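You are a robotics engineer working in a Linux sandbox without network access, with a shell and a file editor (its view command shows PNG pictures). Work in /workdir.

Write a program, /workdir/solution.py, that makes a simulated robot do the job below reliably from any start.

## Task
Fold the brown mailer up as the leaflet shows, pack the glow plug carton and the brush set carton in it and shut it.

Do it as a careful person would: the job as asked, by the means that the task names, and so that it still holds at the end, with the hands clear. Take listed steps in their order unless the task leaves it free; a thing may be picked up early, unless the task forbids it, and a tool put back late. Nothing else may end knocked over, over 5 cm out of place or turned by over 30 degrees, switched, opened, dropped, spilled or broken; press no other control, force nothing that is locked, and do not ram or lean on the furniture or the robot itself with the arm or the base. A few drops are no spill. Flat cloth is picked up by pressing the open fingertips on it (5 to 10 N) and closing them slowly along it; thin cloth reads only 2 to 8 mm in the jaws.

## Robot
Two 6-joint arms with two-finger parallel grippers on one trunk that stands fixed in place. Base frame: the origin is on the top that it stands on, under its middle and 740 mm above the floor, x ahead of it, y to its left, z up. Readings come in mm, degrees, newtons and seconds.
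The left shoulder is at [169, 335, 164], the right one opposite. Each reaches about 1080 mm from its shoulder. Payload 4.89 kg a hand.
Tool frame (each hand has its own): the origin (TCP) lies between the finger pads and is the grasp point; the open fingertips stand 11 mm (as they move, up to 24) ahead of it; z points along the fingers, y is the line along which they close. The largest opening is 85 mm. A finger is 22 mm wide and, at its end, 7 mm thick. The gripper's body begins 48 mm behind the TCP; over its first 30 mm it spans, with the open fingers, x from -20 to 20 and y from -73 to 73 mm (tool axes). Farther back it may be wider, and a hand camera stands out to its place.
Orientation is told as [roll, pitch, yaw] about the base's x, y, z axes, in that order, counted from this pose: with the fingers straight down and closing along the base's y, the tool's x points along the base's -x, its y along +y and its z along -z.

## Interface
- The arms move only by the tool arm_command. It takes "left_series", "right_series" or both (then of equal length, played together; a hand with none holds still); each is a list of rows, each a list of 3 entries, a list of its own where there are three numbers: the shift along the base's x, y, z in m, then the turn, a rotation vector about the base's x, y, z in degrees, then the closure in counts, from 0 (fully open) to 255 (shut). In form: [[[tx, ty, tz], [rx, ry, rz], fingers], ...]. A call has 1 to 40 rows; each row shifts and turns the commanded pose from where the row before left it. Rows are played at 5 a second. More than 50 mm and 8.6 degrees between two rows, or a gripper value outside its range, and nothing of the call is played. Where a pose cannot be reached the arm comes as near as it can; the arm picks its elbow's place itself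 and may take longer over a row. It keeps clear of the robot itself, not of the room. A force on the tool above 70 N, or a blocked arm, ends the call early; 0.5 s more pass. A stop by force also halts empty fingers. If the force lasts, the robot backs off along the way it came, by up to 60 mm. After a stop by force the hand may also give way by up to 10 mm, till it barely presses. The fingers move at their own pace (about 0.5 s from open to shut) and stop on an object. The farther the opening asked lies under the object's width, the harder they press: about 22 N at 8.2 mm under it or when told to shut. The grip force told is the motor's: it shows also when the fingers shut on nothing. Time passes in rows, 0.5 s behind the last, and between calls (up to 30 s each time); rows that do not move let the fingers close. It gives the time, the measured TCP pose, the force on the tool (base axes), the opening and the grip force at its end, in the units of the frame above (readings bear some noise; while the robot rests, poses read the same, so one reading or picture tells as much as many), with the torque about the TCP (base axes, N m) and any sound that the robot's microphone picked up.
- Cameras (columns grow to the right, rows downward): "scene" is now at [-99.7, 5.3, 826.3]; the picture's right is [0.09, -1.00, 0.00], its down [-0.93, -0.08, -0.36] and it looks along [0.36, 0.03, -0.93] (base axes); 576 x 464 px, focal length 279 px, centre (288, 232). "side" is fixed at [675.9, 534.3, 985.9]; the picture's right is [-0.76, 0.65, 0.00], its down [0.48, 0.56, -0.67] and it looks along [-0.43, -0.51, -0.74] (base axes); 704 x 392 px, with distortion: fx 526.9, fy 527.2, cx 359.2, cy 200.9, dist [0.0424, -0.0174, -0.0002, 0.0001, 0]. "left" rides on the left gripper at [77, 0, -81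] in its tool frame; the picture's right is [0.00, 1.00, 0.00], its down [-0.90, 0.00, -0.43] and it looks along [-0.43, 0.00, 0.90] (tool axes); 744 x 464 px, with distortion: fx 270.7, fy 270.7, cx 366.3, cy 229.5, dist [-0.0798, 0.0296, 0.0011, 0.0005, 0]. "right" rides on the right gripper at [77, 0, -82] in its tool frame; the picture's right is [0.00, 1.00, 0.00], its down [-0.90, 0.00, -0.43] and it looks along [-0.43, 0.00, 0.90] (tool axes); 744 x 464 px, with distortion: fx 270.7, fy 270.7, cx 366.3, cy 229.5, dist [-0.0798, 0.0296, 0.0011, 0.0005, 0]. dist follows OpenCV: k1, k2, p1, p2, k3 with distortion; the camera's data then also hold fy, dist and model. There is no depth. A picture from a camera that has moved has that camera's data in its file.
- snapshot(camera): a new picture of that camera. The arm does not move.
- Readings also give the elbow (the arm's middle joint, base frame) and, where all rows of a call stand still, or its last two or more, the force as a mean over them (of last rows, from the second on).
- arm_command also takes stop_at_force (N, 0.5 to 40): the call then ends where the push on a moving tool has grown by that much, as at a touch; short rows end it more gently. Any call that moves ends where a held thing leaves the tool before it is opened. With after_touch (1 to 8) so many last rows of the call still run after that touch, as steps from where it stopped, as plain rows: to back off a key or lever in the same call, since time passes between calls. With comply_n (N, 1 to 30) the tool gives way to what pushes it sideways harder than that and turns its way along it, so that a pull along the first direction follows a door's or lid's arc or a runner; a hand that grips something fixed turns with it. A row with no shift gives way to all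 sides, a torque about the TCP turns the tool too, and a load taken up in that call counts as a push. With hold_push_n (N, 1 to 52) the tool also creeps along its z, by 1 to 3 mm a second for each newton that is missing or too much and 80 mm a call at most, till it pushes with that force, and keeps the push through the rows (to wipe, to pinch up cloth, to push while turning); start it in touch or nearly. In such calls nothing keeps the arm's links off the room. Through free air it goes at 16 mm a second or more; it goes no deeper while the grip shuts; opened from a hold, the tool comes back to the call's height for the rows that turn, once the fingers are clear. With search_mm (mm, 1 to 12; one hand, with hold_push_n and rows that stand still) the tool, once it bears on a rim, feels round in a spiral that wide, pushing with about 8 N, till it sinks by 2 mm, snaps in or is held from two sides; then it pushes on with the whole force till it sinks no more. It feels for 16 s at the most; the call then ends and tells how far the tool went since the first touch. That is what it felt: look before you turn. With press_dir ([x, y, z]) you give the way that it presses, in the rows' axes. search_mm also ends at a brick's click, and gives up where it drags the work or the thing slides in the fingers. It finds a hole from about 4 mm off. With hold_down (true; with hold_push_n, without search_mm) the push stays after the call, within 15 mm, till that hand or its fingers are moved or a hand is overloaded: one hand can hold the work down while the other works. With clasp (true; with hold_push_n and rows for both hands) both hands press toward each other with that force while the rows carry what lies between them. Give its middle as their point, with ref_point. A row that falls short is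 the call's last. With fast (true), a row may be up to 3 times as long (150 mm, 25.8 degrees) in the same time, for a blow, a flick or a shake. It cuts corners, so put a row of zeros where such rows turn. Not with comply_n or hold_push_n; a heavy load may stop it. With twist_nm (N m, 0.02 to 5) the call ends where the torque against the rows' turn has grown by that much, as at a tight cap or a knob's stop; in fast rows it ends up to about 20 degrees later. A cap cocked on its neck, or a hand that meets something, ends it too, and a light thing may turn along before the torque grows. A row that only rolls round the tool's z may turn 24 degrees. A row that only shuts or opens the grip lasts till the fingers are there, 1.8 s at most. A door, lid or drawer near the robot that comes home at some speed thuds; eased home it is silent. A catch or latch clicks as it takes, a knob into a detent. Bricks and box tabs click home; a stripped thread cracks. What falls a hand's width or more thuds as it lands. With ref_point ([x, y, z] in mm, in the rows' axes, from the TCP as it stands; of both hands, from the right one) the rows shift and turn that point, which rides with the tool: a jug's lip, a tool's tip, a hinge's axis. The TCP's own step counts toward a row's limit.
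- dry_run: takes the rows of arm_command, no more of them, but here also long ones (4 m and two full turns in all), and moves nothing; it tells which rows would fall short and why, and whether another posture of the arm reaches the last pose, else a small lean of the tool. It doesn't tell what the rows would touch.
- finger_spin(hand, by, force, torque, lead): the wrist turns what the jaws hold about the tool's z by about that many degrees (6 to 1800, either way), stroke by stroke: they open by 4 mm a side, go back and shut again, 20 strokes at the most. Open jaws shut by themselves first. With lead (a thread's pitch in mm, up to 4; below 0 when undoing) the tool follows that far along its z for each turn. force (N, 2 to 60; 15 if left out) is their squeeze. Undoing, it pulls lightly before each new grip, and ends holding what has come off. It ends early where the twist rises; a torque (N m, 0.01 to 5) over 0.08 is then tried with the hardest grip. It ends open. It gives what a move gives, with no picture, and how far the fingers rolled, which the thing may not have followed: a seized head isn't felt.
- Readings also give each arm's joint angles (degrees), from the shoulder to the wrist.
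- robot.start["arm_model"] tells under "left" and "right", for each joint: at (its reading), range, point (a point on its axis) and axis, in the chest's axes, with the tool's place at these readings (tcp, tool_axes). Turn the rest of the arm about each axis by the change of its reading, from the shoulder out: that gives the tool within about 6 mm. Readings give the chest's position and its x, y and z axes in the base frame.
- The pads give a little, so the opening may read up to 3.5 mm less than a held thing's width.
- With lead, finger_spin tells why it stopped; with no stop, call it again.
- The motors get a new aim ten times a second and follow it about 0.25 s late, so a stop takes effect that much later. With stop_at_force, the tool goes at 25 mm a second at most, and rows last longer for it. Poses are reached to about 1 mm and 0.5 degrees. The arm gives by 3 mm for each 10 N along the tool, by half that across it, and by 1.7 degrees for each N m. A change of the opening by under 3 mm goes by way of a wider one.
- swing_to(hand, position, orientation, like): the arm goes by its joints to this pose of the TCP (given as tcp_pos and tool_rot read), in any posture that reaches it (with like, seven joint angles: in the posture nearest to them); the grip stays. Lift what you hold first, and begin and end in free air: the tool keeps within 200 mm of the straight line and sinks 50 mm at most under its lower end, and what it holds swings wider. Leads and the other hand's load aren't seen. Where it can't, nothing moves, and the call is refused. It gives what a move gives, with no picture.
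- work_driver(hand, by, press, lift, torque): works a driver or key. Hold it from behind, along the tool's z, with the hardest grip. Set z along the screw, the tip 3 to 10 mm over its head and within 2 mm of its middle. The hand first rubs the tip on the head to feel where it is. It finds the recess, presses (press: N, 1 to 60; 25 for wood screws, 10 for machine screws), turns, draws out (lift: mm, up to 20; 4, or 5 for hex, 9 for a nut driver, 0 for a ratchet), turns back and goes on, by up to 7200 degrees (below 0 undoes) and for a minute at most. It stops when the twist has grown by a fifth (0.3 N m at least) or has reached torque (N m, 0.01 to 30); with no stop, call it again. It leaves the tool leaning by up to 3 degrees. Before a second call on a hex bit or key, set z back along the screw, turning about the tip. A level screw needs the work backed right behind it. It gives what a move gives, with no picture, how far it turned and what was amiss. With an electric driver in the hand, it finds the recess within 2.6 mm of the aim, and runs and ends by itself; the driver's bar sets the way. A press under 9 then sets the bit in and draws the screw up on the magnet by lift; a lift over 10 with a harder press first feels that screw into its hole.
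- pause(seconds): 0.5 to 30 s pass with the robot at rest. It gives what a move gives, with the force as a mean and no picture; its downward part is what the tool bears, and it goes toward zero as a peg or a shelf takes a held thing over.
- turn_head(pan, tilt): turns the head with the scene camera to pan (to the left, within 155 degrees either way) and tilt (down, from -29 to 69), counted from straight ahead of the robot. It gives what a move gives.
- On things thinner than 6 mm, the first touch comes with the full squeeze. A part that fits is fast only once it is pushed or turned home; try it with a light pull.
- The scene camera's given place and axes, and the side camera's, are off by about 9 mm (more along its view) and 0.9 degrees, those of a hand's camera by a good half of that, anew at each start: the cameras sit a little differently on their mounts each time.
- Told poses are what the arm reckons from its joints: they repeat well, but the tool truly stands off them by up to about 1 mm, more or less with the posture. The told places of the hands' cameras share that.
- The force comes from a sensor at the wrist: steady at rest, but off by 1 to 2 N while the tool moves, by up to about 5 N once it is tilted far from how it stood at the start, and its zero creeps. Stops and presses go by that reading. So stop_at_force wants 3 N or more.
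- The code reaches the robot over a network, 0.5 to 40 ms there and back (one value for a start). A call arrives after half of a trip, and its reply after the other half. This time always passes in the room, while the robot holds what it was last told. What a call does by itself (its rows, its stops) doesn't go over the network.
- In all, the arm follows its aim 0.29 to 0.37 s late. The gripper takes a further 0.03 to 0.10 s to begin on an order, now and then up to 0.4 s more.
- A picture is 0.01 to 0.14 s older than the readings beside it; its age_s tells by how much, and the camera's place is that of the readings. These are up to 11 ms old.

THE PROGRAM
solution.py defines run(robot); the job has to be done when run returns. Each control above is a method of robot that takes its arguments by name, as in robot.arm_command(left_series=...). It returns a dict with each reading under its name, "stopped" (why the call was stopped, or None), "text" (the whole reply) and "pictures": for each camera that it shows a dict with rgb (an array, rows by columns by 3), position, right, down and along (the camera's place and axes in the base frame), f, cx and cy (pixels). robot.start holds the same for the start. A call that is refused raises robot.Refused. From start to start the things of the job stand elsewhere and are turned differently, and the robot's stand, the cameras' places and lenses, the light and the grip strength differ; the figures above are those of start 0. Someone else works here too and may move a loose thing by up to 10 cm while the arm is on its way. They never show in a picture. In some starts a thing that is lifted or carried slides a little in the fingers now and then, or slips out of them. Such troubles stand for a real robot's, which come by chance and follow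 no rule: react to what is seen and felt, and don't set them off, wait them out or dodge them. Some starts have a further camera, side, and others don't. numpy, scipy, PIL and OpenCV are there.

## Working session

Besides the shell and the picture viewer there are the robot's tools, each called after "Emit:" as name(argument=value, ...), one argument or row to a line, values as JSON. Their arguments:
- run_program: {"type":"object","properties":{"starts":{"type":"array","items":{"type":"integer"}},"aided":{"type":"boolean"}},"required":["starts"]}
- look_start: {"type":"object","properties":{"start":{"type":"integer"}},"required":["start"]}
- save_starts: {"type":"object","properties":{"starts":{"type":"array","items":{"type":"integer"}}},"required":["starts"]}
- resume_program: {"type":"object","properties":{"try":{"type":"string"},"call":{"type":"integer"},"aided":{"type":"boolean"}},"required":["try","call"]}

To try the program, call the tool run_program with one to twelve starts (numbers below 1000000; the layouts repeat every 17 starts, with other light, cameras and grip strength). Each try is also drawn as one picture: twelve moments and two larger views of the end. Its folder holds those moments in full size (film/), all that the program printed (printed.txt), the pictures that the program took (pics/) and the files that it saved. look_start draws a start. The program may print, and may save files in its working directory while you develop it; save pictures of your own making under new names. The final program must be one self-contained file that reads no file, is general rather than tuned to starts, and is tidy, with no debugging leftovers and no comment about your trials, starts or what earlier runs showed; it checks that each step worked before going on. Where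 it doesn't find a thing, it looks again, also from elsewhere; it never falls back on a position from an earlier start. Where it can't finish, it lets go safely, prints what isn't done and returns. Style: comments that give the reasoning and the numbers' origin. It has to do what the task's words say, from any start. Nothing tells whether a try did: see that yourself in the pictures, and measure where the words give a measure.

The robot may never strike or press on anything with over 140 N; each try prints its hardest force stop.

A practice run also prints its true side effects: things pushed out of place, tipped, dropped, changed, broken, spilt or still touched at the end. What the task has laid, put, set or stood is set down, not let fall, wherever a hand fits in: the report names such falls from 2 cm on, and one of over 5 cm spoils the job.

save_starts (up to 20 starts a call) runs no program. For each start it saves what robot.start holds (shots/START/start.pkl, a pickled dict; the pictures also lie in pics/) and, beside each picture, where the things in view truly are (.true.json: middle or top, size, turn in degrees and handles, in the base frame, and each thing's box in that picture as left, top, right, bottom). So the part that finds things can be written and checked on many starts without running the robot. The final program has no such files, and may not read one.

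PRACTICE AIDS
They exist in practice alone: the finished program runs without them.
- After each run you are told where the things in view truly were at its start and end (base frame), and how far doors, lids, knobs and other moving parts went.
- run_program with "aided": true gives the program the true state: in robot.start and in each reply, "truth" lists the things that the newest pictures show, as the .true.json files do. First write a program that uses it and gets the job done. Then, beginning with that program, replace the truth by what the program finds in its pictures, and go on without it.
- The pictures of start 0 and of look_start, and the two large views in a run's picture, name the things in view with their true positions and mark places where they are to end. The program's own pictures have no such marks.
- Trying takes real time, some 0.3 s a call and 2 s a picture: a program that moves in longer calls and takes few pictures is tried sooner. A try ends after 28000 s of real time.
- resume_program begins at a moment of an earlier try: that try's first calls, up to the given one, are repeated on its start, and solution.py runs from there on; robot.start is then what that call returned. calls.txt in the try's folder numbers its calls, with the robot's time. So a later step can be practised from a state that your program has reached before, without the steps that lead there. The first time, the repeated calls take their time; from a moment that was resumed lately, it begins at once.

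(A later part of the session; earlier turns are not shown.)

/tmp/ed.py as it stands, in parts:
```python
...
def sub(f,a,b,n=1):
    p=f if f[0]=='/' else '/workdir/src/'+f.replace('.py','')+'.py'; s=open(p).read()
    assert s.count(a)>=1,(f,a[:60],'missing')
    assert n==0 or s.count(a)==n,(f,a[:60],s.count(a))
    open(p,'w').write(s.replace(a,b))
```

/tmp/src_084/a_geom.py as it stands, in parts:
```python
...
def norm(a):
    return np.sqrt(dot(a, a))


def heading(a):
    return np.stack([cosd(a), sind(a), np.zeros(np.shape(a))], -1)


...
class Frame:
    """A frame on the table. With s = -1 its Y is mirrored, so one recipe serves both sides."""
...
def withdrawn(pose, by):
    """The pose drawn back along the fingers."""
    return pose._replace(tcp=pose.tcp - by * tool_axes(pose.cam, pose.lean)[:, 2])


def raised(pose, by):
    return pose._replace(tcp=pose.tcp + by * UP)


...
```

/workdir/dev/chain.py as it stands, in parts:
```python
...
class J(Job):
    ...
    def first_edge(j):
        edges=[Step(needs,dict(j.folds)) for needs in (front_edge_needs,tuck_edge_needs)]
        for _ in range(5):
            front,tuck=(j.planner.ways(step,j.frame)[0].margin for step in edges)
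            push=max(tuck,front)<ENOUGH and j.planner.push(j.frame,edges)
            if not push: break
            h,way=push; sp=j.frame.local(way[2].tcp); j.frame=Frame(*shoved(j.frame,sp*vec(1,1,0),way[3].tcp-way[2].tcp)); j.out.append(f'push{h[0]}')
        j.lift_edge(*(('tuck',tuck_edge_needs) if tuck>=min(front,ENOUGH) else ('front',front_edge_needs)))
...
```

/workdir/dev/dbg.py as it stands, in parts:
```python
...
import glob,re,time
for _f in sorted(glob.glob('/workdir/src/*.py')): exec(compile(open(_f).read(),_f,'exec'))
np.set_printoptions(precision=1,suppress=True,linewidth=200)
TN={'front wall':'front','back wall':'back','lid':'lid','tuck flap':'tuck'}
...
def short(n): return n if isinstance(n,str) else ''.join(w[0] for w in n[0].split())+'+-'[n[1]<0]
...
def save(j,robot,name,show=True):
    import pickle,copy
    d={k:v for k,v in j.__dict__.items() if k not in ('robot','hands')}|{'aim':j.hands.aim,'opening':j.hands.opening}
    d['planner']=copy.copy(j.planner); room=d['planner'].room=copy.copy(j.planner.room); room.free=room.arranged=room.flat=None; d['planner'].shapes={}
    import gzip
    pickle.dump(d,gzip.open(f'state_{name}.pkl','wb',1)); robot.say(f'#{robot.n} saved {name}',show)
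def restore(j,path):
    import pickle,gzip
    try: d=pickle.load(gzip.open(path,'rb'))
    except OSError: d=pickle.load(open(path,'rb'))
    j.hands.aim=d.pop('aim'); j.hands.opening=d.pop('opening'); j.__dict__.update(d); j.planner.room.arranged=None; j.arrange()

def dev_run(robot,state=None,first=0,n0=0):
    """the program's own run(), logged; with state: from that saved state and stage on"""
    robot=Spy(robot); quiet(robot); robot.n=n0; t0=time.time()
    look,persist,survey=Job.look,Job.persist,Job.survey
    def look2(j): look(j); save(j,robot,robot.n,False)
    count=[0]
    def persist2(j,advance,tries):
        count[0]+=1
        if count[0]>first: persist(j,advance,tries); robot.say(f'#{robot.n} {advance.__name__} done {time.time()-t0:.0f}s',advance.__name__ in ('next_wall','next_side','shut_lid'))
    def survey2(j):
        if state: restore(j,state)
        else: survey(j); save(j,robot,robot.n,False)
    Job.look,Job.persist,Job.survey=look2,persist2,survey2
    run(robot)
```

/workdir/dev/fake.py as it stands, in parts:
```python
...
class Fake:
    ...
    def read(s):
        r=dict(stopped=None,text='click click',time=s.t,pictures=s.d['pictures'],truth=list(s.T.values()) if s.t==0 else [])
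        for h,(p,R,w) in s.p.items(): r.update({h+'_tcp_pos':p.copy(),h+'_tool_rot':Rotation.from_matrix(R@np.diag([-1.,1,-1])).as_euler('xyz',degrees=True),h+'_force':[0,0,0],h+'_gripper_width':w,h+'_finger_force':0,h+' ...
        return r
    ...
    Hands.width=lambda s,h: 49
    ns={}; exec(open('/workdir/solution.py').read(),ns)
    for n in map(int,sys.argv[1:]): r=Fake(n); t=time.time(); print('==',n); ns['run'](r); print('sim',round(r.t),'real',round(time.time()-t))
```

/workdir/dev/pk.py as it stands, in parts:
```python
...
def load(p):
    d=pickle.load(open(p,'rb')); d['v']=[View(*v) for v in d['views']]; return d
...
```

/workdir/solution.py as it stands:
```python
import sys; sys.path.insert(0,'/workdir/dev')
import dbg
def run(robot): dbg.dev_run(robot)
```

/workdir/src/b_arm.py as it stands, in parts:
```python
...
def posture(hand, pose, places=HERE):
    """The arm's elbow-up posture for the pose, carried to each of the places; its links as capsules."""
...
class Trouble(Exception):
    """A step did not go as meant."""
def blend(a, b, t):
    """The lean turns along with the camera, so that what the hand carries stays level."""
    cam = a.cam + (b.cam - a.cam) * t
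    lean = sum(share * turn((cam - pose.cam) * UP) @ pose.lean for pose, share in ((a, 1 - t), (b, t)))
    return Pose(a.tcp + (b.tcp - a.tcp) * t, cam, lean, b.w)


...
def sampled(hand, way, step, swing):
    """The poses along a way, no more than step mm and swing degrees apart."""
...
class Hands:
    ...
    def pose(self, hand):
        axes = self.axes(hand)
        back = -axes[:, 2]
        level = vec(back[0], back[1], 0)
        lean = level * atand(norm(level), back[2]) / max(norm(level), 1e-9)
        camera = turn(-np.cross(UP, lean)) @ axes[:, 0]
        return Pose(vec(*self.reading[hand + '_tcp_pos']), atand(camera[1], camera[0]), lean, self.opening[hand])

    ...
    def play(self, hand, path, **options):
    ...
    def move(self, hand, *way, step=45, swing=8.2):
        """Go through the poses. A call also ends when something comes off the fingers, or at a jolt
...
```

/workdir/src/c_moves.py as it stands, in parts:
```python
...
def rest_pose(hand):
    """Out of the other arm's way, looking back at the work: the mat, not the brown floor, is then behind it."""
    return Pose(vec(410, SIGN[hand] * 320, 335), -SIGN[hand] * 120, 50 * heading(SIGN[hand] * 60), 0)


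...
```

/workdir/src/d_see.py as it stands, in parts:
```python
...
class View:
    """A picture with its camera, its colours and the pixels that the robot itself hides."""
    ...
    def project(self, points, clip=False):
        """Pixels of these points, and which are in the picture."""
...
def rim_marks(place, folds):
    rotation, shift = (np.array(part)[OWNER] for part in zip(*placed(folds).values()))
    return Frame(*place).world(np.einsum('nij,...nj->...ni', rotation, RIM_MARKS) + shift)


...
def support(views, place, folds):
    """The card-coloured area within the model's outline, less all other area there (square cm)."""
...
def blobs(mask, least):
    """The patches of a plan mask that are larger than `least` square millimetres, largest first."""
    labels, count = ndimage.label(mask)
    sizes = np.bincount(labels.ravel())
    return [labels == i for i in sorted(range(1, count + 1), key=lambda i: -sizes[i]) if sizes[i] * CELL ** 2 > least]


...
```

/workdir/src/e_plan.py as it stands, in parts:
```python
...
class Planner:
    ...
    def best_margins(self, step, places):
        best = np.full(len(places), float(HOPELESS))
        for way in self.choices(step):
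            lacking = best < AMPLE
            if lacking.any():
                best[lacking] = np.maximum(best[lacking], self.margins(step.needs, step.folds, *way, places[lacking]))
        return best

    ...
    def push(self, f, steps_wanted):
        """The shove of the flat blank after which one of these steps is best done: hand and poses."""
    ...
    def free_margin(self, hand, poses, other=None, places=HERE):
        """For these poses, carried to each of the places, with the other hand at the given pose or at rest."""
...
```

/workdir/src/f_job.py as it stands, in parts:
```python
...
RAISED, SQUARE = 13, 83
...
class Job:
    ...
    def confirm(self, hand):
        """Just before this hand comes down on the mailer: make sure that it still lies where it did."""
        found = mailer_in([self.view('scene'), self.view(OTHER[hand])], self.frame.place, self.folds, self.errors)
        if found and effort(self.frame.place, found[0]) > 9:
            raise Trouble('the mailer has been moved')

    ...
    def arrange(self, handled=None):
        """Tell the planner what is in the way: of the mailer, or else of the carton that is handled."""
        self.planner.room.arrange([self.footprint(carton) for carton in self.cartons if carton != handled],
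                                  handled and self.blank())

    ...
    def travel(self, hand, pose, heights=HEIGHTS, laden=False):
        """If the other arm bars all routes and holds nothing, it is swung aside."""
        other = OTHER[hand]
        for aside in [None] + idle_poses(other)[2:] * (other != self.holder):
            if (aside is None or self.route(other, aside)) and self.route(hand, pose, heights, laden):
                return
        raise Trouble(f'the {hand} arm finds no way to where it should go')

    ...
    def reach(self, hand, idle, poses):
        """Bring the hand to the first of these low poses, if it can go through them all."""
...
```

View /workdir/runs/085_start26/film.png

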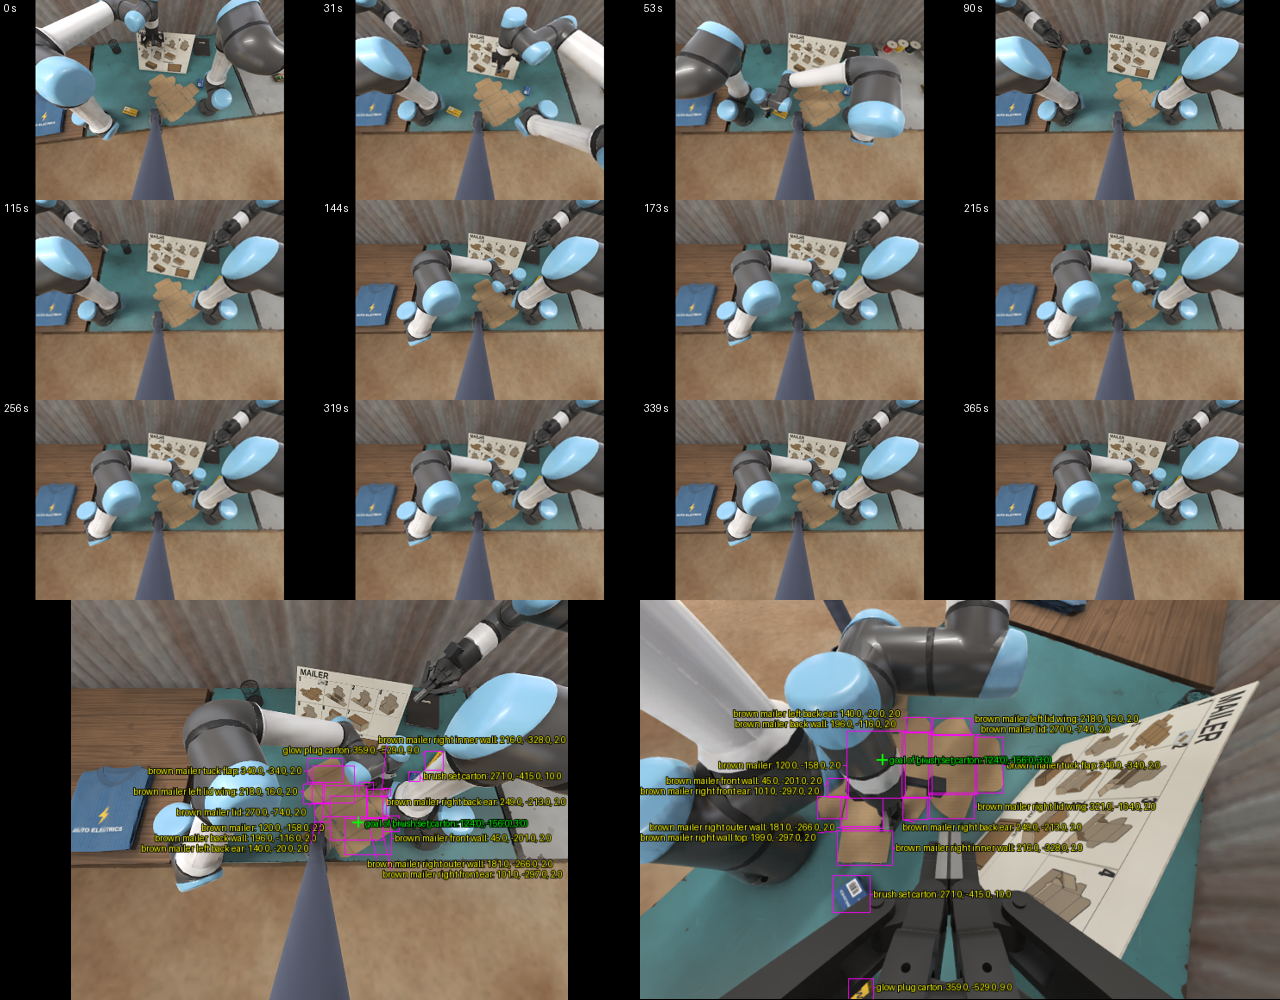

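```bash
cd /workdir; cat > /tmp/p26.py <<'E'
import sys; sys.path.insert(0,'/workdir/dev')
from dbg import *
import gzip,pickle
d=pickle.load(gzip.open('/workdir/runs/085_start26/state_93.pkl','rb'))
class J(Job):
    def __init__(j): j.__dict__.update(d); j.planner.room.arranged=None; j.arrange()
j=J(); P=j.planner
edges=[Step(n,dict(j.folds)) for n in (front_edge_needs,tuck_edge_needs)]
hand,way=P.push(j.frame,edges)
for p in sampled(hand,way+[raised(way[-1],40)],12,8): print(p.tcp,round(p.cam),P.free_margin(hand,[p])[0].round(), gap(posture(hand,p).links,posture('right',rest_pose('right')).links,GUARDS))
E
python3 /tmp/p26.py
cat > /tmp/w.py <<'E'
import sys; sys.path.insert(0,'/workdir/dev')
from dbg import *
import pickle
from PIL import Image
for k,f in enumerate(sys.argv[1:]):
    d=pickle.load(open(f,'rb'))
    views=[View(n,p,l,e) for (n,p,l),e in zip(d['views'],d['errors'])]
    place,folds=d['found']
    print(f,place,{short(k):(round(v),round(d['folds'].get(k,0)),round(d['belief'][0][k])) for k,v in folds.items()})
    for s in (1,-1):
        print(s,[(a,round(support(views,place,{**folds,('wing',s):a}))) for a in range(-10,121,10)])
    ims=[]
    for v in views[:3]:
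        im=v.rgb.copy(); m=rim_marks(place,{**folds,**{('wing',s):d['folds']['wing',s] for s in (1,-1)}})
        px=v.project(m[0])[0]; c=px.mean(0).astype(int)
        im=cv2.resize(im,None,fx=3,fy=3,interpolation=cv2.INTER_CUBIC)
        for p in px: cv2.circle(im,tuple((p*3+1).astype(int)),1,(255,0,0),-1)
        im=np.pad(im,((400,400),(400,400),(0,0))); x,y=c*3+400
        ims.append(im[y-220:y+220,x-220:x+220])
    Image.fromarray(np.hstack(ims)).save(f'/workdir/pics/w{k}.png')
Image.fromarray(np.vstack([np.array(Image.open(f'/workdir/pics/w{k}.png')) for k in range(len(sys.argv)-1)])).save('/workdir/pics/t.png')
E
python3 /tmp/w.py runs/085_start23/look335.pkl runs/085_start30/look319.pkl runs/084_start29/look342.pkl
```

```text
[ 270.1 -262.8   54.8] 30 21.0 [20.7]
[ 270.1 -262.8   44.8] 30 21.0 [20.7]
[ 270.1 -262.8   34.8] 30 21.0 [20.7]
[ 270.1 -262.8   24.8] 30 21.0 [20.7]
[ 261.4 -260.5   24.8] 30 13.0 [12.5]
[ 253.7 -251.3   24.8] 30 7.0 [6.8]
[ 245.9 -242.2   24.8] 30 2.0 [2.]
[ 238.2 -233.    24.8] 30 -2.0 [-1.8]
[ 230.4 -223.8   24.8] 30 -5.0 [-4.5]
[ 222.7 -214.7   24.8] 30 -6.0 [-6.2]
[ 214.9 -205.5   24.8] 30 -7.0 [-6.6]
[ 207.2 -196.3   24.8] 30 -6.0 [-5.9]
[ 199.4 -187.2   24.8] 30 -4.0 [-4.]
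[ 191.7 -178.    24.8] 30 -1.0 [-0.9]
[ 184.  -168.9   24.8] 30 3.0 [3.1]
[ 184.  -168.9   34.8] 30 3.0 [3.1]
[ 184.  -168.9   44.8] 30 3.0 [3.1]
[ 184.  -168.9   54.8] 30 3.0 [3.1]
[ 184.  -168.9   64.8] 30 3.0 [3.1]
runs/085_start23/look335.pkl [ 268.4 -108.3  -21.4] {'front': (91, 91, 90), 'back': (91, 91, 91), 'lid': (0, -1, 0), 'tuck': (6, 7, 8), 'fe+': (79, 90, 90), 'be+': (80, 90, 90), 'w+': (40, 88, 86), 'o+': (89, 90, 90), 't+': (90, 86, 90), 'i+': (90, 93, 90), 'fe-': (83, 90, 84), 'be-': (84, 90, 85), 'w-': (86, 88, 86), 'o-': (89, 90, 89), 't-': (85, 82, 86), 'i-': (90, 97, 90)}
1 [(-10, 938), (0, 956), (10, 970), (20, 974), (30, 978), (40, 976), (50, 972), (60, 968), (70, 965), (80, 963), (90, 962), (100, 960), (110, 959), (120, 959)]
-1 [(-10, 905), (0, 906), (10, 912), (20, 919), (30, 927), (40, 937), (50, 949), (60, 961), (70, 970), (80, 976), (90, 976), (100, 975), (110, 972), (120, 969)]
runs/085_start30/look319.pkl [ 270.5 -107.9  -20. ] {'front': (90, 91, 90), 'back': (91, 91, 91), 'lid': (-1, -1, 0), 'tuck': (4, 5, 6), 'fe+': (78, 90, 90), 'be+': (87, 90, 90), 'w+': (33, 89, 86), 'o+': (89, 90, 90), 't+': (90, 86, 90), 'i+': (90, 94, 90), 'fe-': (83, 90, 84), 'be-': (84, 90, 83), 'w-': (85, 85, 86), 'o-': (89, 90, 89), 't-': (90, 86, 90), 'i-': (90, 93, 90)}
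1 [(-10, 929), (0, 949), (10, 965), (20, 970), (30, 972), (40, 969), (50, 964), (60, 960), (70, 958), (80, 956), (90, 955), (100, 953), (110, 952), (120, 952)]
-1 [(-10, 897), (0, 900), (10, 906), (20, 914), (30, 922), (40, 932), (50, 943), (60, 954), (70, 963), (80, 971), (90, 971), (100, 969), (110, 966), (120, 962)]
runs/084_start29/look342.pkl [306.  -17.7  40.2] {'front': (89, 90, 90), 'back': (83, 83, 83), 'lid': (-1, -1, 0), 'tuck': (8, 8, 8), 'fe+': (82, 90, 82), 'be+': (82, 89, 81), 'w+': (6, 6, 6), 'o+': (89, 90, 89), 't+': (90, 82, 90), 'i+': (90, 98, 90), 'fe-': (90, 90, 90), 'be-': (90, 89, 90), 'w-': (34, 33, 88), 'o-': (89, 90, 90), 't-': (90, 83, 90), 'i-': (90, 97, 90)}
1 [(-10, 1249), (0, 1261), (10, 1264), (20, 1254), (30, 1241), (40, 1232), (50, 1225), (60, 1219), (70, 1216), (80, 1216), (90, 1217), (100, 1219), (110, 1222), (120, 1224)]
-1 [(-10, 1195), (0, 1209), (10, 1226), (20, 1245), (30, 1263), (40, 1260), (50, 1253), (60, 1249), (70, 1246), (80, 1244), (90, 1241), (100, 1239), (110, 1237), (120, 1233)]
```

View /workdir/pics/t.png

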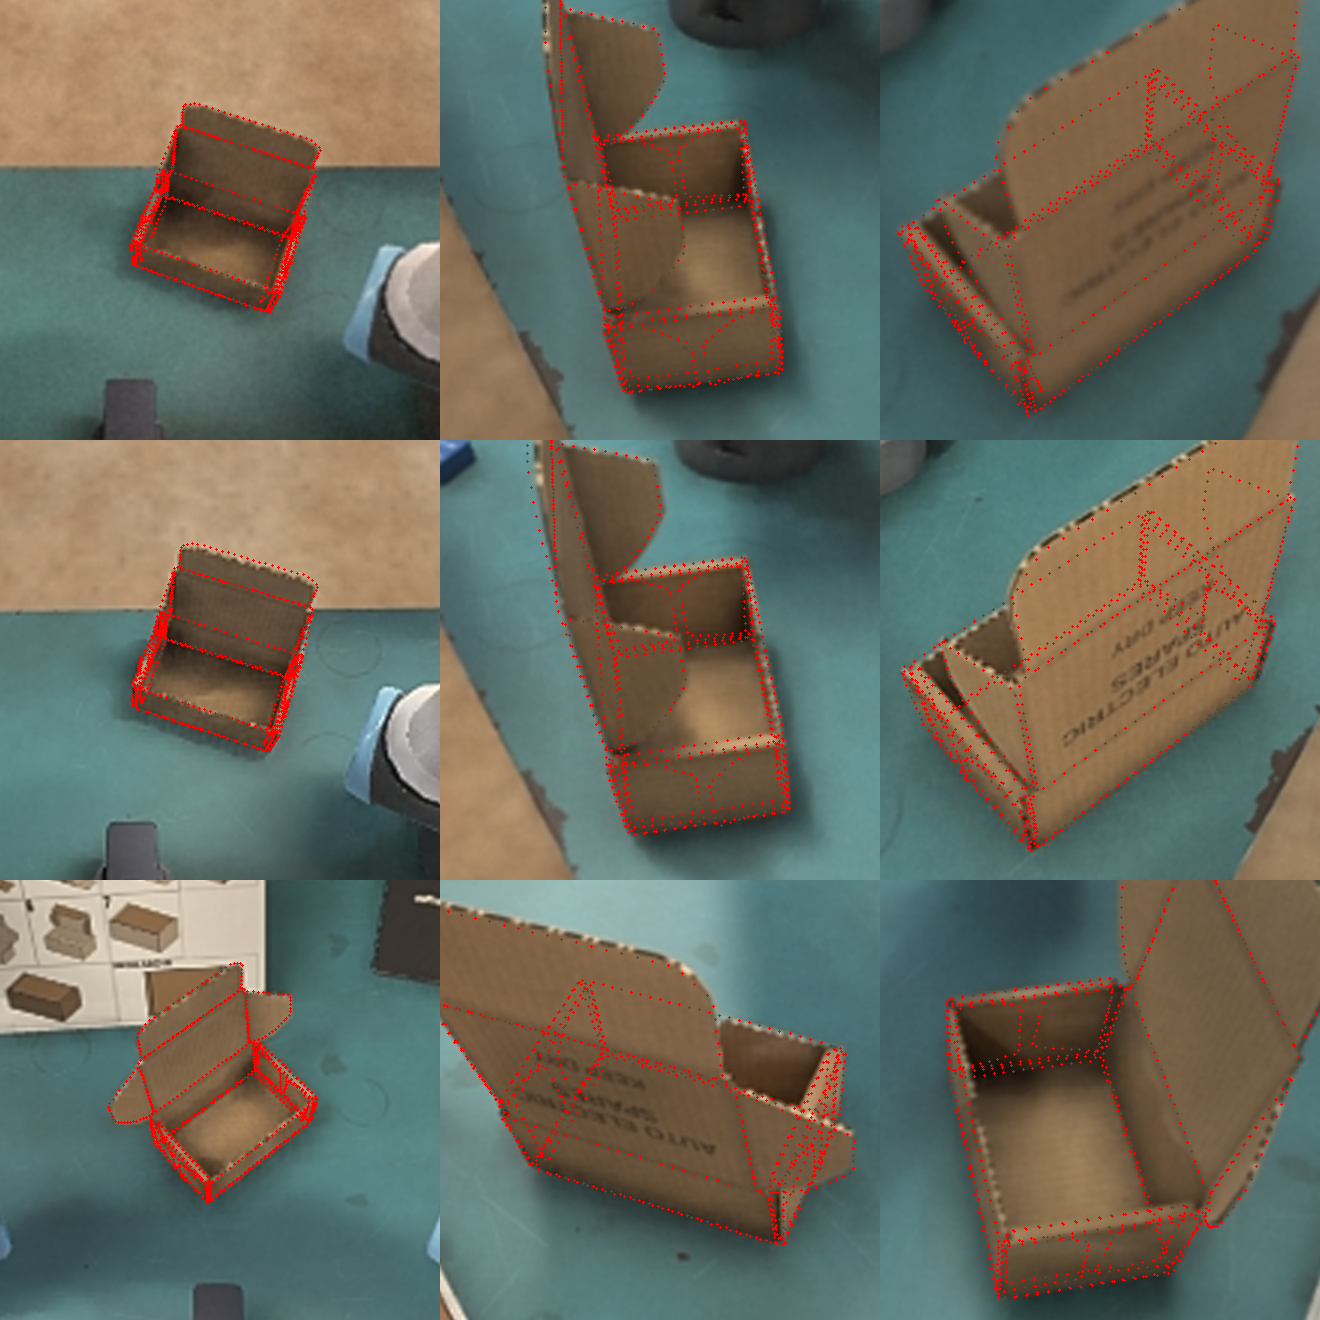

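```bash
cd /workdir; cat > /tmp/w2.py <<'E'
import sys; sys.path.insert(0,'/workdir/dev')
from dbg import *
import pickle
from PIL import Image
rows=[]
for k,f in enumerate(sys.argv[1:]):
    d=pickle.load(open(f,'rb'))
    views=[View(n,p,l,e) for (n,p,l),e in zip(d['views'],d['errors'])]
    place,folds=d['found']
    for v in views: print(v.name,[(a,round(support([v],place,{**folds,('wing',1):a}))) for a in range(-10,121,10)])
    rows.append(np.hstack([np.hstack([cv2.resize(v.rgb,(372,232)),np.repeat(cv2.resize(((v.evidence['card']+1)*127).astype(np.uint8),(372,232))[...,None],3,2)]) for v in views[1:3]]))
Image.fromarray(np.vstack(rows)).save('/workdir/pics/t.png')
E
python3 /tmp/w2.py runs/085_start23/look335.pkl runs/085_start30/look319.pkl; grep -n "look" runs/085_start31/log.txt | head -12
```

```text
scene [(-10, 361), (0, 364), (10, 366), (20, 365), (30, 363), (40, 360), (50, 355), (60, 351), (70, 348), (80, 346), (90, 345), (100, 343), (110, 342), (120, 342)]
left [(-10, 291), (0, 301), (10, 308), (20, 308), (30, 308), (40, 308), (50, 308), (60, 308), (70, 308), (80, 308), (90, 308), (100, 309), (110, 309), (120, 309)]
right [(-10, 286), (0, 290), (10, 296), (20, 301), (30, 307), (40, 309), (50, 309), (60, 309), (70, 309), (80, 309), (90, 309), (100, 309), (110, 309), (120, 309)]
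scene [(-10, 367), (0, 371), (10, 372), (20, 371), (30, 368), (40, 364), (50, 359), (60, 354), (70, 352), (80, 351), (90, 349), (100, 347), (110, 346), (120, 346)]
left [(-10, 294), (0, 305), (10, 315), (20, 315), (30, 315), (40, 315), (50, 316), (60, 316), (70, 316), (80, 316), (90, 316), (100, 316), (110, 316), (120, 316)]
right [(-10, 269), (0, 273), (10, 278), (20, 284), (30, 289), (40, 290), (50, 290), (60, 290), (70, 290), (80, 290), (90, 290), (100, 290), (110, 290), (120, 289)]
20:#19 look  at[ 119. -153.  -13.] err[-0.3  1.3] 0.4
46:#41 look  at[ 119. -153.  -13.] err[-0.1  0.9] 0.4
60:#51 look front=30/0 at[  55. -109.  -16.] err[-0.6  1.5] -0.1
67:#54 look front=30/0 at[  55. -109.  -16.] err[-0.6  1.4] -0.1
74:#57 look front=30/0 at[  55. -109.  -16.] err[-0.6  1.4] -0.1
81:#60 look front=30/0 at[  55. -109.  -16.] err[-0.7  1.5] -0.1
88:#63 look front=30/0 at[  55. -109.  -16.] err[-0.7  1.4] -0.1
95:#66 look front=30/0 at[  55. -110.  -16.] err[-0.7  1.3] -0.1
102:#69 look  at[  55. -109.  -16.] err[-0.7  1.4] -0.1
133:#97 look tuck=39 at[  54. -110.  -16.] err[-0.3  0.9] -0.0
149:#110 look tuck=42 at[211.  83.  40.] err[-0.1 -0.2] 0.3
180:#138 look front=41/0 tuck=41 at[211.  83.  40.] err[0.  0.6] 0.4
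```

View /workdir/pics/t.png

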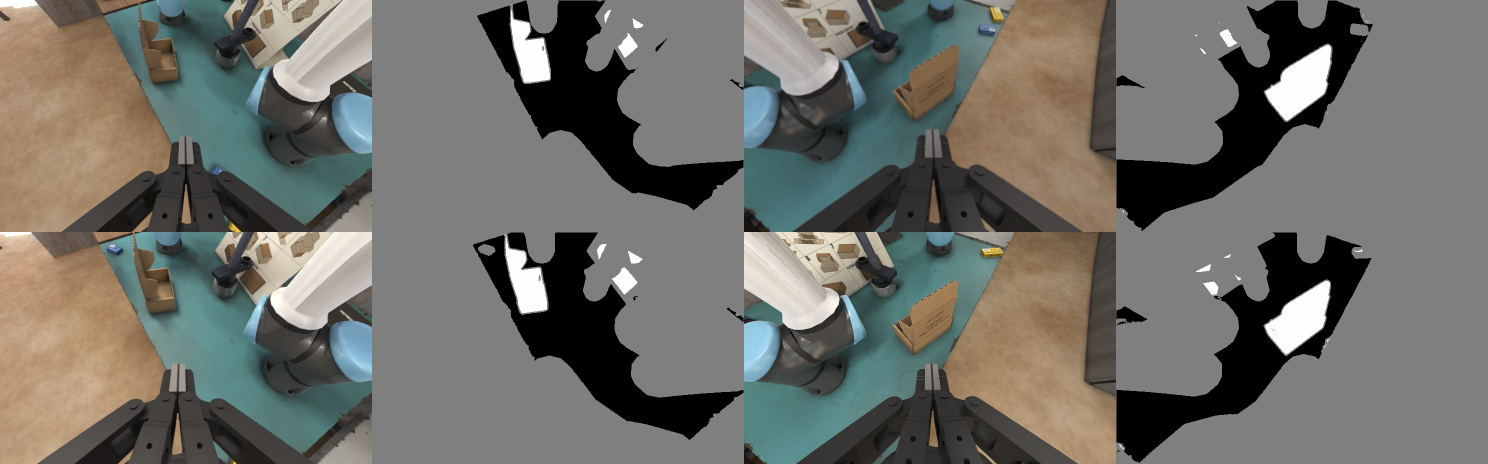

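```bash
cd /workdir; cat > /tmp/w3.py <<'E'
import sys; sys.path.insert(0,'/workdir/dev')
from dbg import *
import pickle
from PIL import Image
rows=[]
for k,f in enumerate(sys.argv[1:]):
    d=pickle.load(open(f,'rb'))
    views=[View(n,p,l,e) for (n,p,l),e in zip(d['views'],d['errors'])]
    place,folds=d['found']
    if k: 
        for v in views: print(v.name,[(a,round(support([v],place,{**folds,'front':a}))) for a in range(0,91,10)])
    rows.append(np.hstack([np.hstack([cv2.resize(v.rgb,(576,464)),np.repeat(cv2.resize(((v.evidence['card']+1)*127).astype(np.uint8),(576,464))[...,None],3,2)]) for v in views[:1]]))
Image.fromarray(np.vstack(rows)).save('/workdir/pics/t.png')
E
python3 /tmp/w3.py runs/085_start23/look335.pkl runs/085_start31/look051.pkl
```

```text
scene [(0, 924), (10, 922), (20, 920), (30, 919), (40, 915), (50, 907), (60, 894), (70, 873), (80, 850), (90, 847)]
left [(0, 849), (10, 854), (20, 859), (30, 862), (40, 863), (50, 863), (60, 862), (70, 858), (80, 853), (90, 845)]
right [(0, 805), (10, 812), (20, 818), (30, 821), (40, 822), (50, 821), (60, 819), (70, 813), (80, 806), (90, 795)]
```

View /workdir/pics/t.png

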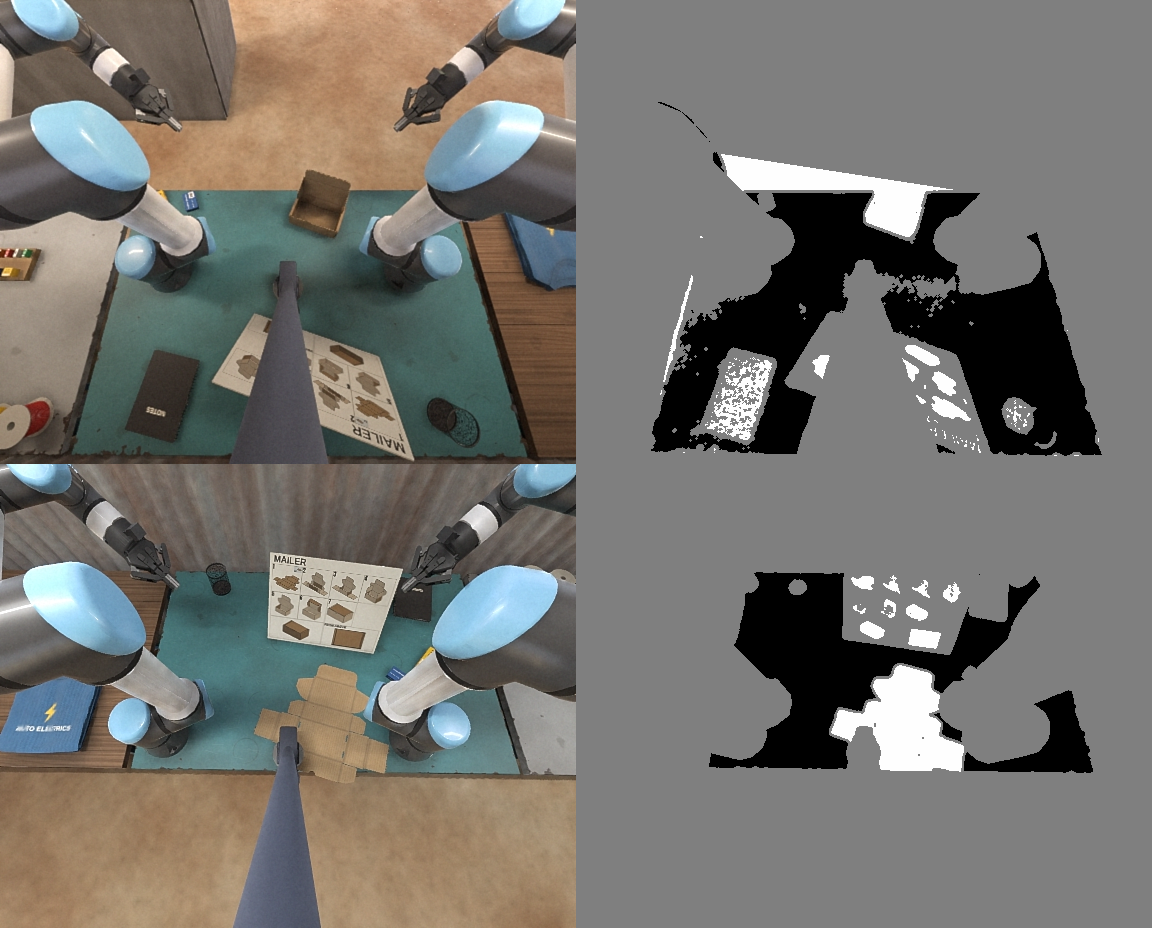

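```bash
cd /workdir; cp -r src /tmp/src_085; cat /tmp/ed.py; cat > /tmp/e1.py <<'E'
import sys; sys.path.insert(0,'/tmp')
from ed import sub
sub('d_see',"""        wide = cv2.findNonZero(ndimage.binary_opening(mat, iterations=2).astype(np.uint8))
        if wide is not None:
            cv2.fillConvexPoly(table, cv2.convexHull(wide), 1)
""","""        patches = blobs(ndimage.binary_opening(mat, iterations=2), 1000, 1)
        if patches:
            cv2.fillConvexPoly(table, cv2.convexHull(cv2.findNonZero(np.any(patches, 0).astype(np.uint8))), 1)
""")
sub('d_see','''def blobs(mask, least):
    """The patches of a plan mask that are larger than `least` square millimetres, largest first."""''','''def blobs(mask, least, cell=CELL):
    """The patches of a mask that are larger than `least` (on the plan, square millimetres), largest first."""''')
sub('d_see',"if sizes[i] * CELL ** 2 > least]","if sizes[i] * cell ** 2 > least]")
sub('c_moves',"EDGE = {'front': 65, 'tuck': 58}\n","EDGE = {'front': 65, 'tuck': 58}\n# The creases that tilt each of the blank's two ends.\nENDS = {'front': ('front',), 'tuck': ('back', 'lid', 'tuck')}\n")
sub('c_moves',"for name in {'front': ('front',), 'tuck': ('back', 'lid', 'tuck')}[panel])","for name in ENDS[panel])")
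sub('f_job',"""        self.cartons, self.packed, self.locked, self.wing_folds = {}, [], set(), {1: 0, -1: 0}
""","""        self.cartons, self.packed = {}, []
        self.unlifted, self.locked, self.wing_folds = set(ENDS), set(), {1: 0, -1: 0}
""")
sub('f_job',"""        # A flat panel's outline hardly changes with a few degrees, so an untouched crease counts as flat.
        self.frame = Frame(*found[0])
        self.folds = {name: a if self.folds[name] or abs(a) > RAISED else 0 for name, a in found[1].items()}
""","""        # A flat panel's outline hardly changes with a few degrees, and over the table's edge it shows none,
        # so an untouched crease counts as flat.
        self.frame = Frame(*found[0])
        self.folds = {name: a if self.folds[name] or abs(a) > RAISED else 0 for name, a in found[1].items()}
        self.folds.update({name: 0 for end in self.unlifted for name in ENDS[end]})
""")
sub('f_job',"""            u += (push - 13) / 2.8
""","""            u += (push - 13) / 2.8
            self.unlifted.discard(panel)
""")
sub('f_job',"""        sides = tuple(s for s in (1, -1) if self.folds['wing', s] < (SQUARE if self.wing_folds[s] < 2 else 75))
""","""        sides = tuple(s for s, count in self.wing_folds.items() if count < 3 and self.folds['wing', s] < (SQUARE, SQUARE, 75)[count])
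""")
sub('f_job',"job.next_side, 7)","job.next_side, 10)")
sub('f_job',"job.next_wall, 12)","job.next_wall, 14)")
sub('e_plan',"""            reach = [self.free_margin(hand, way[1::2])[0] for hand, way in ways]
""","""            reach = [self.free_margin(hand, sampled(hand, way, 25, 15))[0] for hand, way in ways]
""")
sub('e_plan','''    def push(self, f, steps_wanted):
        """The shove of the flat blank after which one of these steps is best done: hand and poses."""''','''    def pushes(self, f, steps_wanted):
        """The shoves of the flat blank as hand and poses, first those after which one of these steps is best done."""''')
sub('e_plan',"""        if pushes:
            places, lengths, ways = zip(*pushes)
            # A shove ends some 10 mm and 5 degrees off what is foreseen, so its neighbours count too.
            misses = vec(10, 10, 5) * np.vstack([HERE, np.eye(3), -np.eye(3)])
            around = (np.array(places)[:, None] + misses).reshape(-1, 3)
            score = np.max([self.best_margins(step, around) for step in steps_wanted], 0)
            return ways[int(np.argmax(score.reshape(len(places), -1).mean(1) - np.array(lengths) / 30))]
""","""        if not pushes:
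            return []
        places, lengths, ways = zip(*pushes)
        # A shove ends some 10 mm and 5 degrees off what is foreseen, so its neighbours count too.
        misses = vec(10, 10, 5) * np.vstack([HERE, np.eye(3), -np.eye(3)])
        around = (np.array(places)[:, None] + misses).reshape(-1, 3)
        score = np.max([self.best_margins(step, around) for step in steps_wanted], 0)
        return [ways[i] for i in np.argsort(np.array(lengths) / 30 - score.reshape(len(places), -1).mean(1))]
""")
sub('f_job',"""            push = max(tuck, front) < ENOUGH and self.planner.push(self.frame, edges)
            if not push:
                break
            hand, way = push
""","""            pushes = self.planner.pushes(self.frame, edges)[:5] if max(tuck, front) < ENOUGH else []
            hand, way = next(((hand, way) for hand, way in pushes if self.reach(hand, None, way)), (None, None))
            if not hand:
                break
""")
sub('f_job',"""            self.travel(hand, way[0])
            self.confirm(hand)
            self.hands.move(hand, *way[1:], raised(way[-1], 40), step=12)
""","""            self.confirm(hand)
            self.hands.move(hand, *way[1:], step=12)
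""")
sub('c_moves',"""    start = f.tip(spot - 9 * inward, cam)
    return [raised(start, 40), start, f.tip(spot, cam), f.tip(spot + length * heading(direction), cam)]
""","""    start, end = f.tip(spot - 9 * inward, cam), f.tip(spot + length * heading(direction), cam)
    return [raised(start, 40), start, f.tip(spot, cam), end, raised(end, 40)]
""")
sub('b_arm',"""            part, path = path[:40], path[40:]
            stopped = self.play(hand, part)
            if 'out of reach' in self.reading['text'] and norm(self.pose(hand).tcp - part[-1].tcp) > 12:
                raise Trouble(f'the {hand} arm fell short')
            if stopped:
                if 'left the tool' not in stopped and f'({OTHER[hand]} hand)' not in stopped:
                    raise Trouble(f'the {hand} arm was stopped: {stopped}')
                here = self.pose(hand)
                nearest = int(np.argmin([norm(pose.tcp - here.tcp) for pose in part]))
""","""            start, part, path = self.aim[hand], path[:40], path[40:]
            stopped, here = self.play(hand, part), self.pose(hand)
            nearest = int(np.argmin([norm(pose.tcp - here.tcp) for pose in part]))
            if 'out of reach' in self.reading['text'] and norm(here.tcp - part[-1].tcp) > 12:
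                # At the rim of the robot's guard most ways are barred, but not the one it came by.
                came = [start, *part[:nearest]][:-4:-1]
                self.play(hand, sampled(hand, [self.aim[hand], *came], step, swing)[:40])
                raise Trouble(f'the {hand} arm fell short')
            if stopped:
                if 'left the tool' not in stopped and f'({OTHER[hand]} hand)' not in stopped:
                    raise Trouble(f'the {hand} arm was stopped: {stopped}')
""")
sub('f_job',"""                by = next((by for by in (90, 60, 30) if hands.can(hand, withdrawn(pose, by + 20))), 15)
                with contextlib.suppress(Trouble):
                    hands.move(hand, pose, withdrawn(pose, by), step=20)
""","""                aside = [pose._replace(tcp=pose.tcp + 40 * (heading(a) + UP)) for a in range(0, 360, 45)]
                aside.sort(key=lambda out: -self.planner.free_margin(hand, [out], hands.pose(OTHER[hand]))[0] if self.planner else 0)
                ways = [withdrawn(pose, by) for by in (90, 60, 30)] + aside
                out = next((out for out in ways if hands.can(hand, blend(pose, out, 1.3))), withdrawn(pose, 15))
                with contextlib.suppress(Trouble):
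                    hands.move(hand, pose, out, step=20)
""")
E
python3 /tmp/e1.py; sed -i "/self.robot.snapshot(camera='scene')  # dev/d" src/f_job.py; grep -n "# dev" src/*.py | cut -c1-140
sed -i 's/push=max(tuck,front)<ENOUGH and j.planner.push(j.frame,edges)/push=max(tuck,front)<ENOUGH and j.planner.pushes(j.frame,edges); push=push and push[0]/' dev/chain.py
python3 /tmp/w.py runs/085_start23/look335.pkl runs/085_start30/look319.pkl runs/084_start29/look342.pkl | grep -v pkl
sed -i 's/hand,way=P.push(j.frame,edges)/t=time.time(); L=P.pushes(j.frame,edges); print(len(L),time.time()-t,[(h,j.frame.local(w[2].tcp),w[3].tcp-w[2].tcp) for h,w in L[:5]]); hand,way=L[0]/' /tmp/p26.py; python3 /tmp/p26.py
```

```text
import sys
def sub(f,a,b,n=1):
    p=f if f[0]=='/' else '/workdir/src/'+f.replace('.py','')+'.py'; s=open(p).read()
    assert s.count(a)>=1,(f,a[:60],'missing')
    assert n==0 or s.count(a)==n,(f,a[:60],s.count(a))
    open(p,'w').write(s.replace(a,b))
src/d_see.py:24:        self.picture, self.links, self.rgb = picture, links, rgb  # dev
src/d_see.py:149:    in_box.share = 16 * view.shows(floor, carton.colour).sum() / (carton.size[0] * carton.size[1])  # dev
src/d_see.py:225:    calibrated.n = edge_count  # dev
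src/d_see.py:250:        mailer_in.stats = edge_count, (covered < 0).sum() / max(1, (covered > 0).sum())  # dev
src/f_job.py:66:        self.robot.keep(views, self.folds, self.frame, found, mailer_in.stats)  # dev
src/f_job.py:114:        self.robot.keep(views, self.folds, self.frame, (place, self.folds), calibrated.n)  # dev
src/f_job.py:204:        print(step.needs.__name__, way, self.frame.place)  # dev
src/f_job.py:230:        print('slide', grip, np.array(places).round().tolist())  # dev
src/f_job.py:259:        print('hover', before, place)  # dev
src/f_job.py:284:                print('grasp', carton.name, place, grasp.hand, grasp.idle.tcp, grasp[2:], worth.max())  # dev
src/f_job.py:293:                print('nudge', carton.name, place, hand, poses[2].tcp - poses[1].tcp)  # dev
src/f_job.py:419:            print('push', hand, self.frame.local(way[2].tcp), way[3].tcp - way[2].tcp)  # dev
src/f_job.py:506:        print('clicks', hands.heard.count('click'))  # dev
src/f_job.py:564:        print('in box', in_box.share)  # dev
1 [(-10, 844), (0, 859), (10, 871), (20, 876), (30, 882), (40, 883), (50, 882), (60, 882), (70, 882), (80, 883), (90, 884), (100, 884), (110, 884), (120, 884)]
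-1 [(-10, 811), (0, 813), (10, 819), (20, 826), (30, 834), (40, 844), (50, 855), (60, 868), (70, 877), (80, 883), (90, 883), (100, 882), (110, 879), (120, 875)]
1 [(-10, 834), (0, 850), (10, 865), (20, 870), (30, 875), (40, 876), (50, 875), (60, 874), (70, 875), (80, 876), (90, 877), (100, 877), (110, 877), (120, 877)]
-1 [(-10, 802), (0, 805), (10, 810), (20, 818), (30, 827), (40, 837), (50, 848), (60, 858), (70, 868), (80, 876), (90, 876), (100, 874), (110, 870), (120, 866)]
1 [(-10, 1249), (0, 1261), (10, 1264), (20, 1254), (30, 1241), (40, 1232), (50, 1225), (60, 1219), (70, 1216), (80, 1216), (90, 1217), (100, 1219), (110, 1222), (120, 1224)]
-1 [(-10, 1195), (0, 1209), (10, 1226), (20, 1245), (30, 1263), (40, 1260), (50, 1253), (60, 1249), (70, 1246), (80, 1244), (90, 1241), (100, 1239), (110, 1237), (120, 1233)]
12 3.4814980030059814 [('left', array([236. , -82.5,  24.8]), array([-23.5,  -8.6,   0. ])), ('left', array([236. , -82.5,  24.8]), array([-46.9, -17.3,   0. ])), ('left', array([236. , -82.5,  24.8]), array([-75.1, -27.6,   0. ])), ('left', array([236. , -82.5,  24.8]), array([-24.2,   6.4,   0. ])), ('left', array([236. , -82.5,  24.8]), array([-16.1,  19.1,   0. ]))]
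[ 384.  -123.6   54.8] 30 25.0 [138.7]
[ 384.  -123.6   44.8] 30 22.0 [140.6]
[ 384.  -123.6   34.8] 30 17.0 [143.]
[ 384.  -123.6   24.8] 30 16.0 [145.8]
[ 375.3 -121.3   24.8] 30 25.0 [149.1]
[ 367.5 -124.1   24.8] 30 25.0 [147.8]
[ 359.7 -127.    24.8] 30 25.0 [146.7]
[ 351.9 -129.9   24.8] 30 25.0 [146.]
[ 351.9 -129.9   34.8] 30 25.0 [143.2]
[ 351.9 -129.9   44.8] 30 25.0 [140.8]
[ 351.9 -129.9   54.8] 30 25.0 [138.9]
[ 351.9 -129.9   64.8] 30 25.0 [137.6]
[ 351.9 -129.9   74.8] 30 25.0 [136.7]
[ 351.9 -129.9   84.8] 30 25.0 [136.3]
[ 351.9 -129.9   94.8] 30 25.0 [136.5]
[ 351.9 -129.9  104.8] 30 25.0 [137.2]
```

```bash
cd /workdir; (timeout 280 python3 dev/chain.py 9 14 > /tmp/c1.txt 2>&1 &  timeout 280 python3 dev/chain.py 12 3 2 > /tmp/c2.txt 2>&1; wait); cat /tmp/c1.txt /tmp/c2.txt
```

```text
9: pushl pushl tuck_edge+1r=19 >l1(25)216,90,40 front_edge+1r=25 front-1r=12 back+1l=24 >l1(25)234,-108,-30 side+1l=25 >l1(22)180,108,40 side-1r=18 open+1l=25 pack25/25 shut+1l=25 49s
14: pushl tuck_edge-1l=25 >l1(18)180,90,50 front_edge+1r=24 >l9(6)306,126,-180 front-1l=25 back-1l=17 >l9(8)216,-108,-30 side+1l=17 >r1(25)342,180,-20 side-1r=20 open+1l=25 pack25/25 shut-1r=11 110s
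12: tuck_edge-1l=16 >l2(13)234,72,60 front_edge+1r=25 front-1r=19 back+1l=25 >r1(25)234,72,40 side-1r=25 >r1(20)270,-108,-20 side+1l=25 open-1r=25 pack25/25 shut-1r=25 25s
3: tuck_edge-1l=9 >r1(18)162,-144,-60 front_edge-1l=18 >r5(10)180,-144,-170 front+1r=25 back+1r=16 >r1(21)162,-108,-130 >l2(2)216,108,20 side-1r=8 >r2(15)108,-126,-40 side+1l=10 open-1r=25 pack25/17 shut-1r=11 165s
2: pushl tuck_edge-1l=25 >l2(10)216,108,30 front_edge-1r=25 front-1r=8 back+1l=25 >l1(19)342,54,-40 side+1l=25 >l1(25)342,180,-20 side-1r=20 open+1l=25 pack25/25 shut-1r=11 49s
```

```bash
cd /workdir; cat > dev/build_log.py <<'E'
"""src/*.py plus the logging harness -> one self-contained solution.py"""
import glob
src='\n\n'.join(open(f).read() for f in sorted(glob.glob('/workdir/src/*.py'))).replace('def run(robot):','def run0(robot):')
h=open('/workdir/dev/dbg.py').read(); h=h[h.index('np.set_printoptions'):].replace('    run(robot)\n','    run0(robot)\n')
h=h.replace("    import gzip\n    pickle.dump(d,gzip.open(f'state_{name}.pkl','wb',1))","    import gzip\n    pickle.dump(plain(d),gzip.open(f'state_{name}.pkl','wb',1))")
h=h[:h.index('def restore')]+h[h.index('def dev_run'):]
h+='''
def plain(x):
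    if isinstance(x,dict): return {plain(k):plain(v) for k,v in x.items()}
    if isinstance(x,(Pose,Carton)): return ('@'+type(x).__name__,*x)
    if isinstance(x,(Frame,Planner,Room)): return {'@':type(x).__name__,**plain(x.__dict__)}
    if isinstance(x,(list,tuple)): return type(x)(plain(v) for v in x)
    if callable(x): return ('@f',x.__name__)
    return x
def run(robot): dev_run(robot)
'''
open('/workdir/solution.py','w').write(src+'\nimport time\n'+h)
E
cat >> dev/dbg.py <<'E'
E
python3 - <<'E'
p='/workdir/dev/dbg.py'; s=open(p).read()
s=s.replace("def restore(j,path):","""def restore_plain(x):
    g=globals()
    if isinstance(x,dict):
        d={restore_plain(k):restore_plain(v) for k,v in x.items() if k!='@'}
        if '@' not in x: return d
        o=g[x['@']].__new__(g[x['@']]); o.__dict__.update(d); return o
    if type(x) is tuple and x and isinstance(x[0],str) and x[0].startswith('@'): return g[x[1]] if x[0]=='@f' else g[x[0][1:]](*x[1:])
    if type(x) in (list,tuple): return type(x)(restore_plain(v) for v in x)
    return x
def restore(j,path):""").replace("    j.hands.aim=d.pop('aim')","    d=restore_plain(d); j.hands.aim=d.pop('aim')")
open(p,'w').write(s)
E
python3 dev/build_log.py; sed -n 1,60p dev/fake.py
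```

```text
"""runs solution.py against a kinematic stand-in, to catch slips of the pen"""
import sys; sys.path.insert(0,'/workdir/dev')
from off import *
import dbg,os
class Fake:
    class Refused(Exception): pass
    def __init__(s,n):
        d,T=start(n); s.d=d; s.T=T; H=Hands(Still(d)); s.p={h:[H.pose(h).tcp,H.axes(h),85] for h in HANDS}; s.t=0; s.start=s.read(); s.first=True
    def read(s):
        r=dict(stopped=None,text='click click',time=s.t,pictures=s.d['pictures'],truth=list(s.T.values()) if s.t==0 else [])
        for h,(p,R,w) in s.p.items(): r.update({h+'_tcp_pos':p.copy(),h+'_tool_rot':Rotation.from_matrix(R@np.diag([-1.,1,-1])).as_euler('xyz',degrees=True),h+'_force':[0,0,0],h+'_gripper_width':w,h+'_finger_force':0,h+'_joint angles':[0]*7})
        return r
    def snapshot(s,camera): return s.read()
    def pause(s,seconds): s.t+=seconds; return s.read()
    def turn_head(s,**k): return s.read()
    def arm_command(s,left_series=None,right_series=None,**kw):
        for h,rows in (('left',left_series),('right',right_series)):
            for d,rv,c in rows or []:
                assert norm(vec(*d))<=.05 and norm(vec(*rv))<=8.6,(d,rv)
                P=s.p[h]; P[0]=P[0]+1000*np.array(d); P[1]=turn(rv)@P[1]; P[2]=85.2*(1-c/255); s.t+=.2
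        s.t+=.5; return s.read()
if __name__=='__main__':
    os.chdir('/tmp'); Spy.say=lambda *a: None
    def look(j):
        j.frame=j.frame or j.robot.f
        if not j.cartons:
            for c in CARTONS: t=j.robot.truth[c.name]; j.cartons[c.name]=vec(*t['centre'][:2],t['yaw'])
    Job.look=look; Job.lift_edge=lambda j,h,f,p,y,cam: j.travel(h,raised(edge_pose(f,p,y,cam,70),100))
    Hands.width=lambda s,h: 49
    ns={}; exec(open('/workdir/solution.py').read(),ns)
    for n in map(int,sys.argv[1:]): r=Fake(n); t=time.time(); print('==',n); ns['run'](r); print('sim',round(r.t),'real',round(time.time()-t))
```

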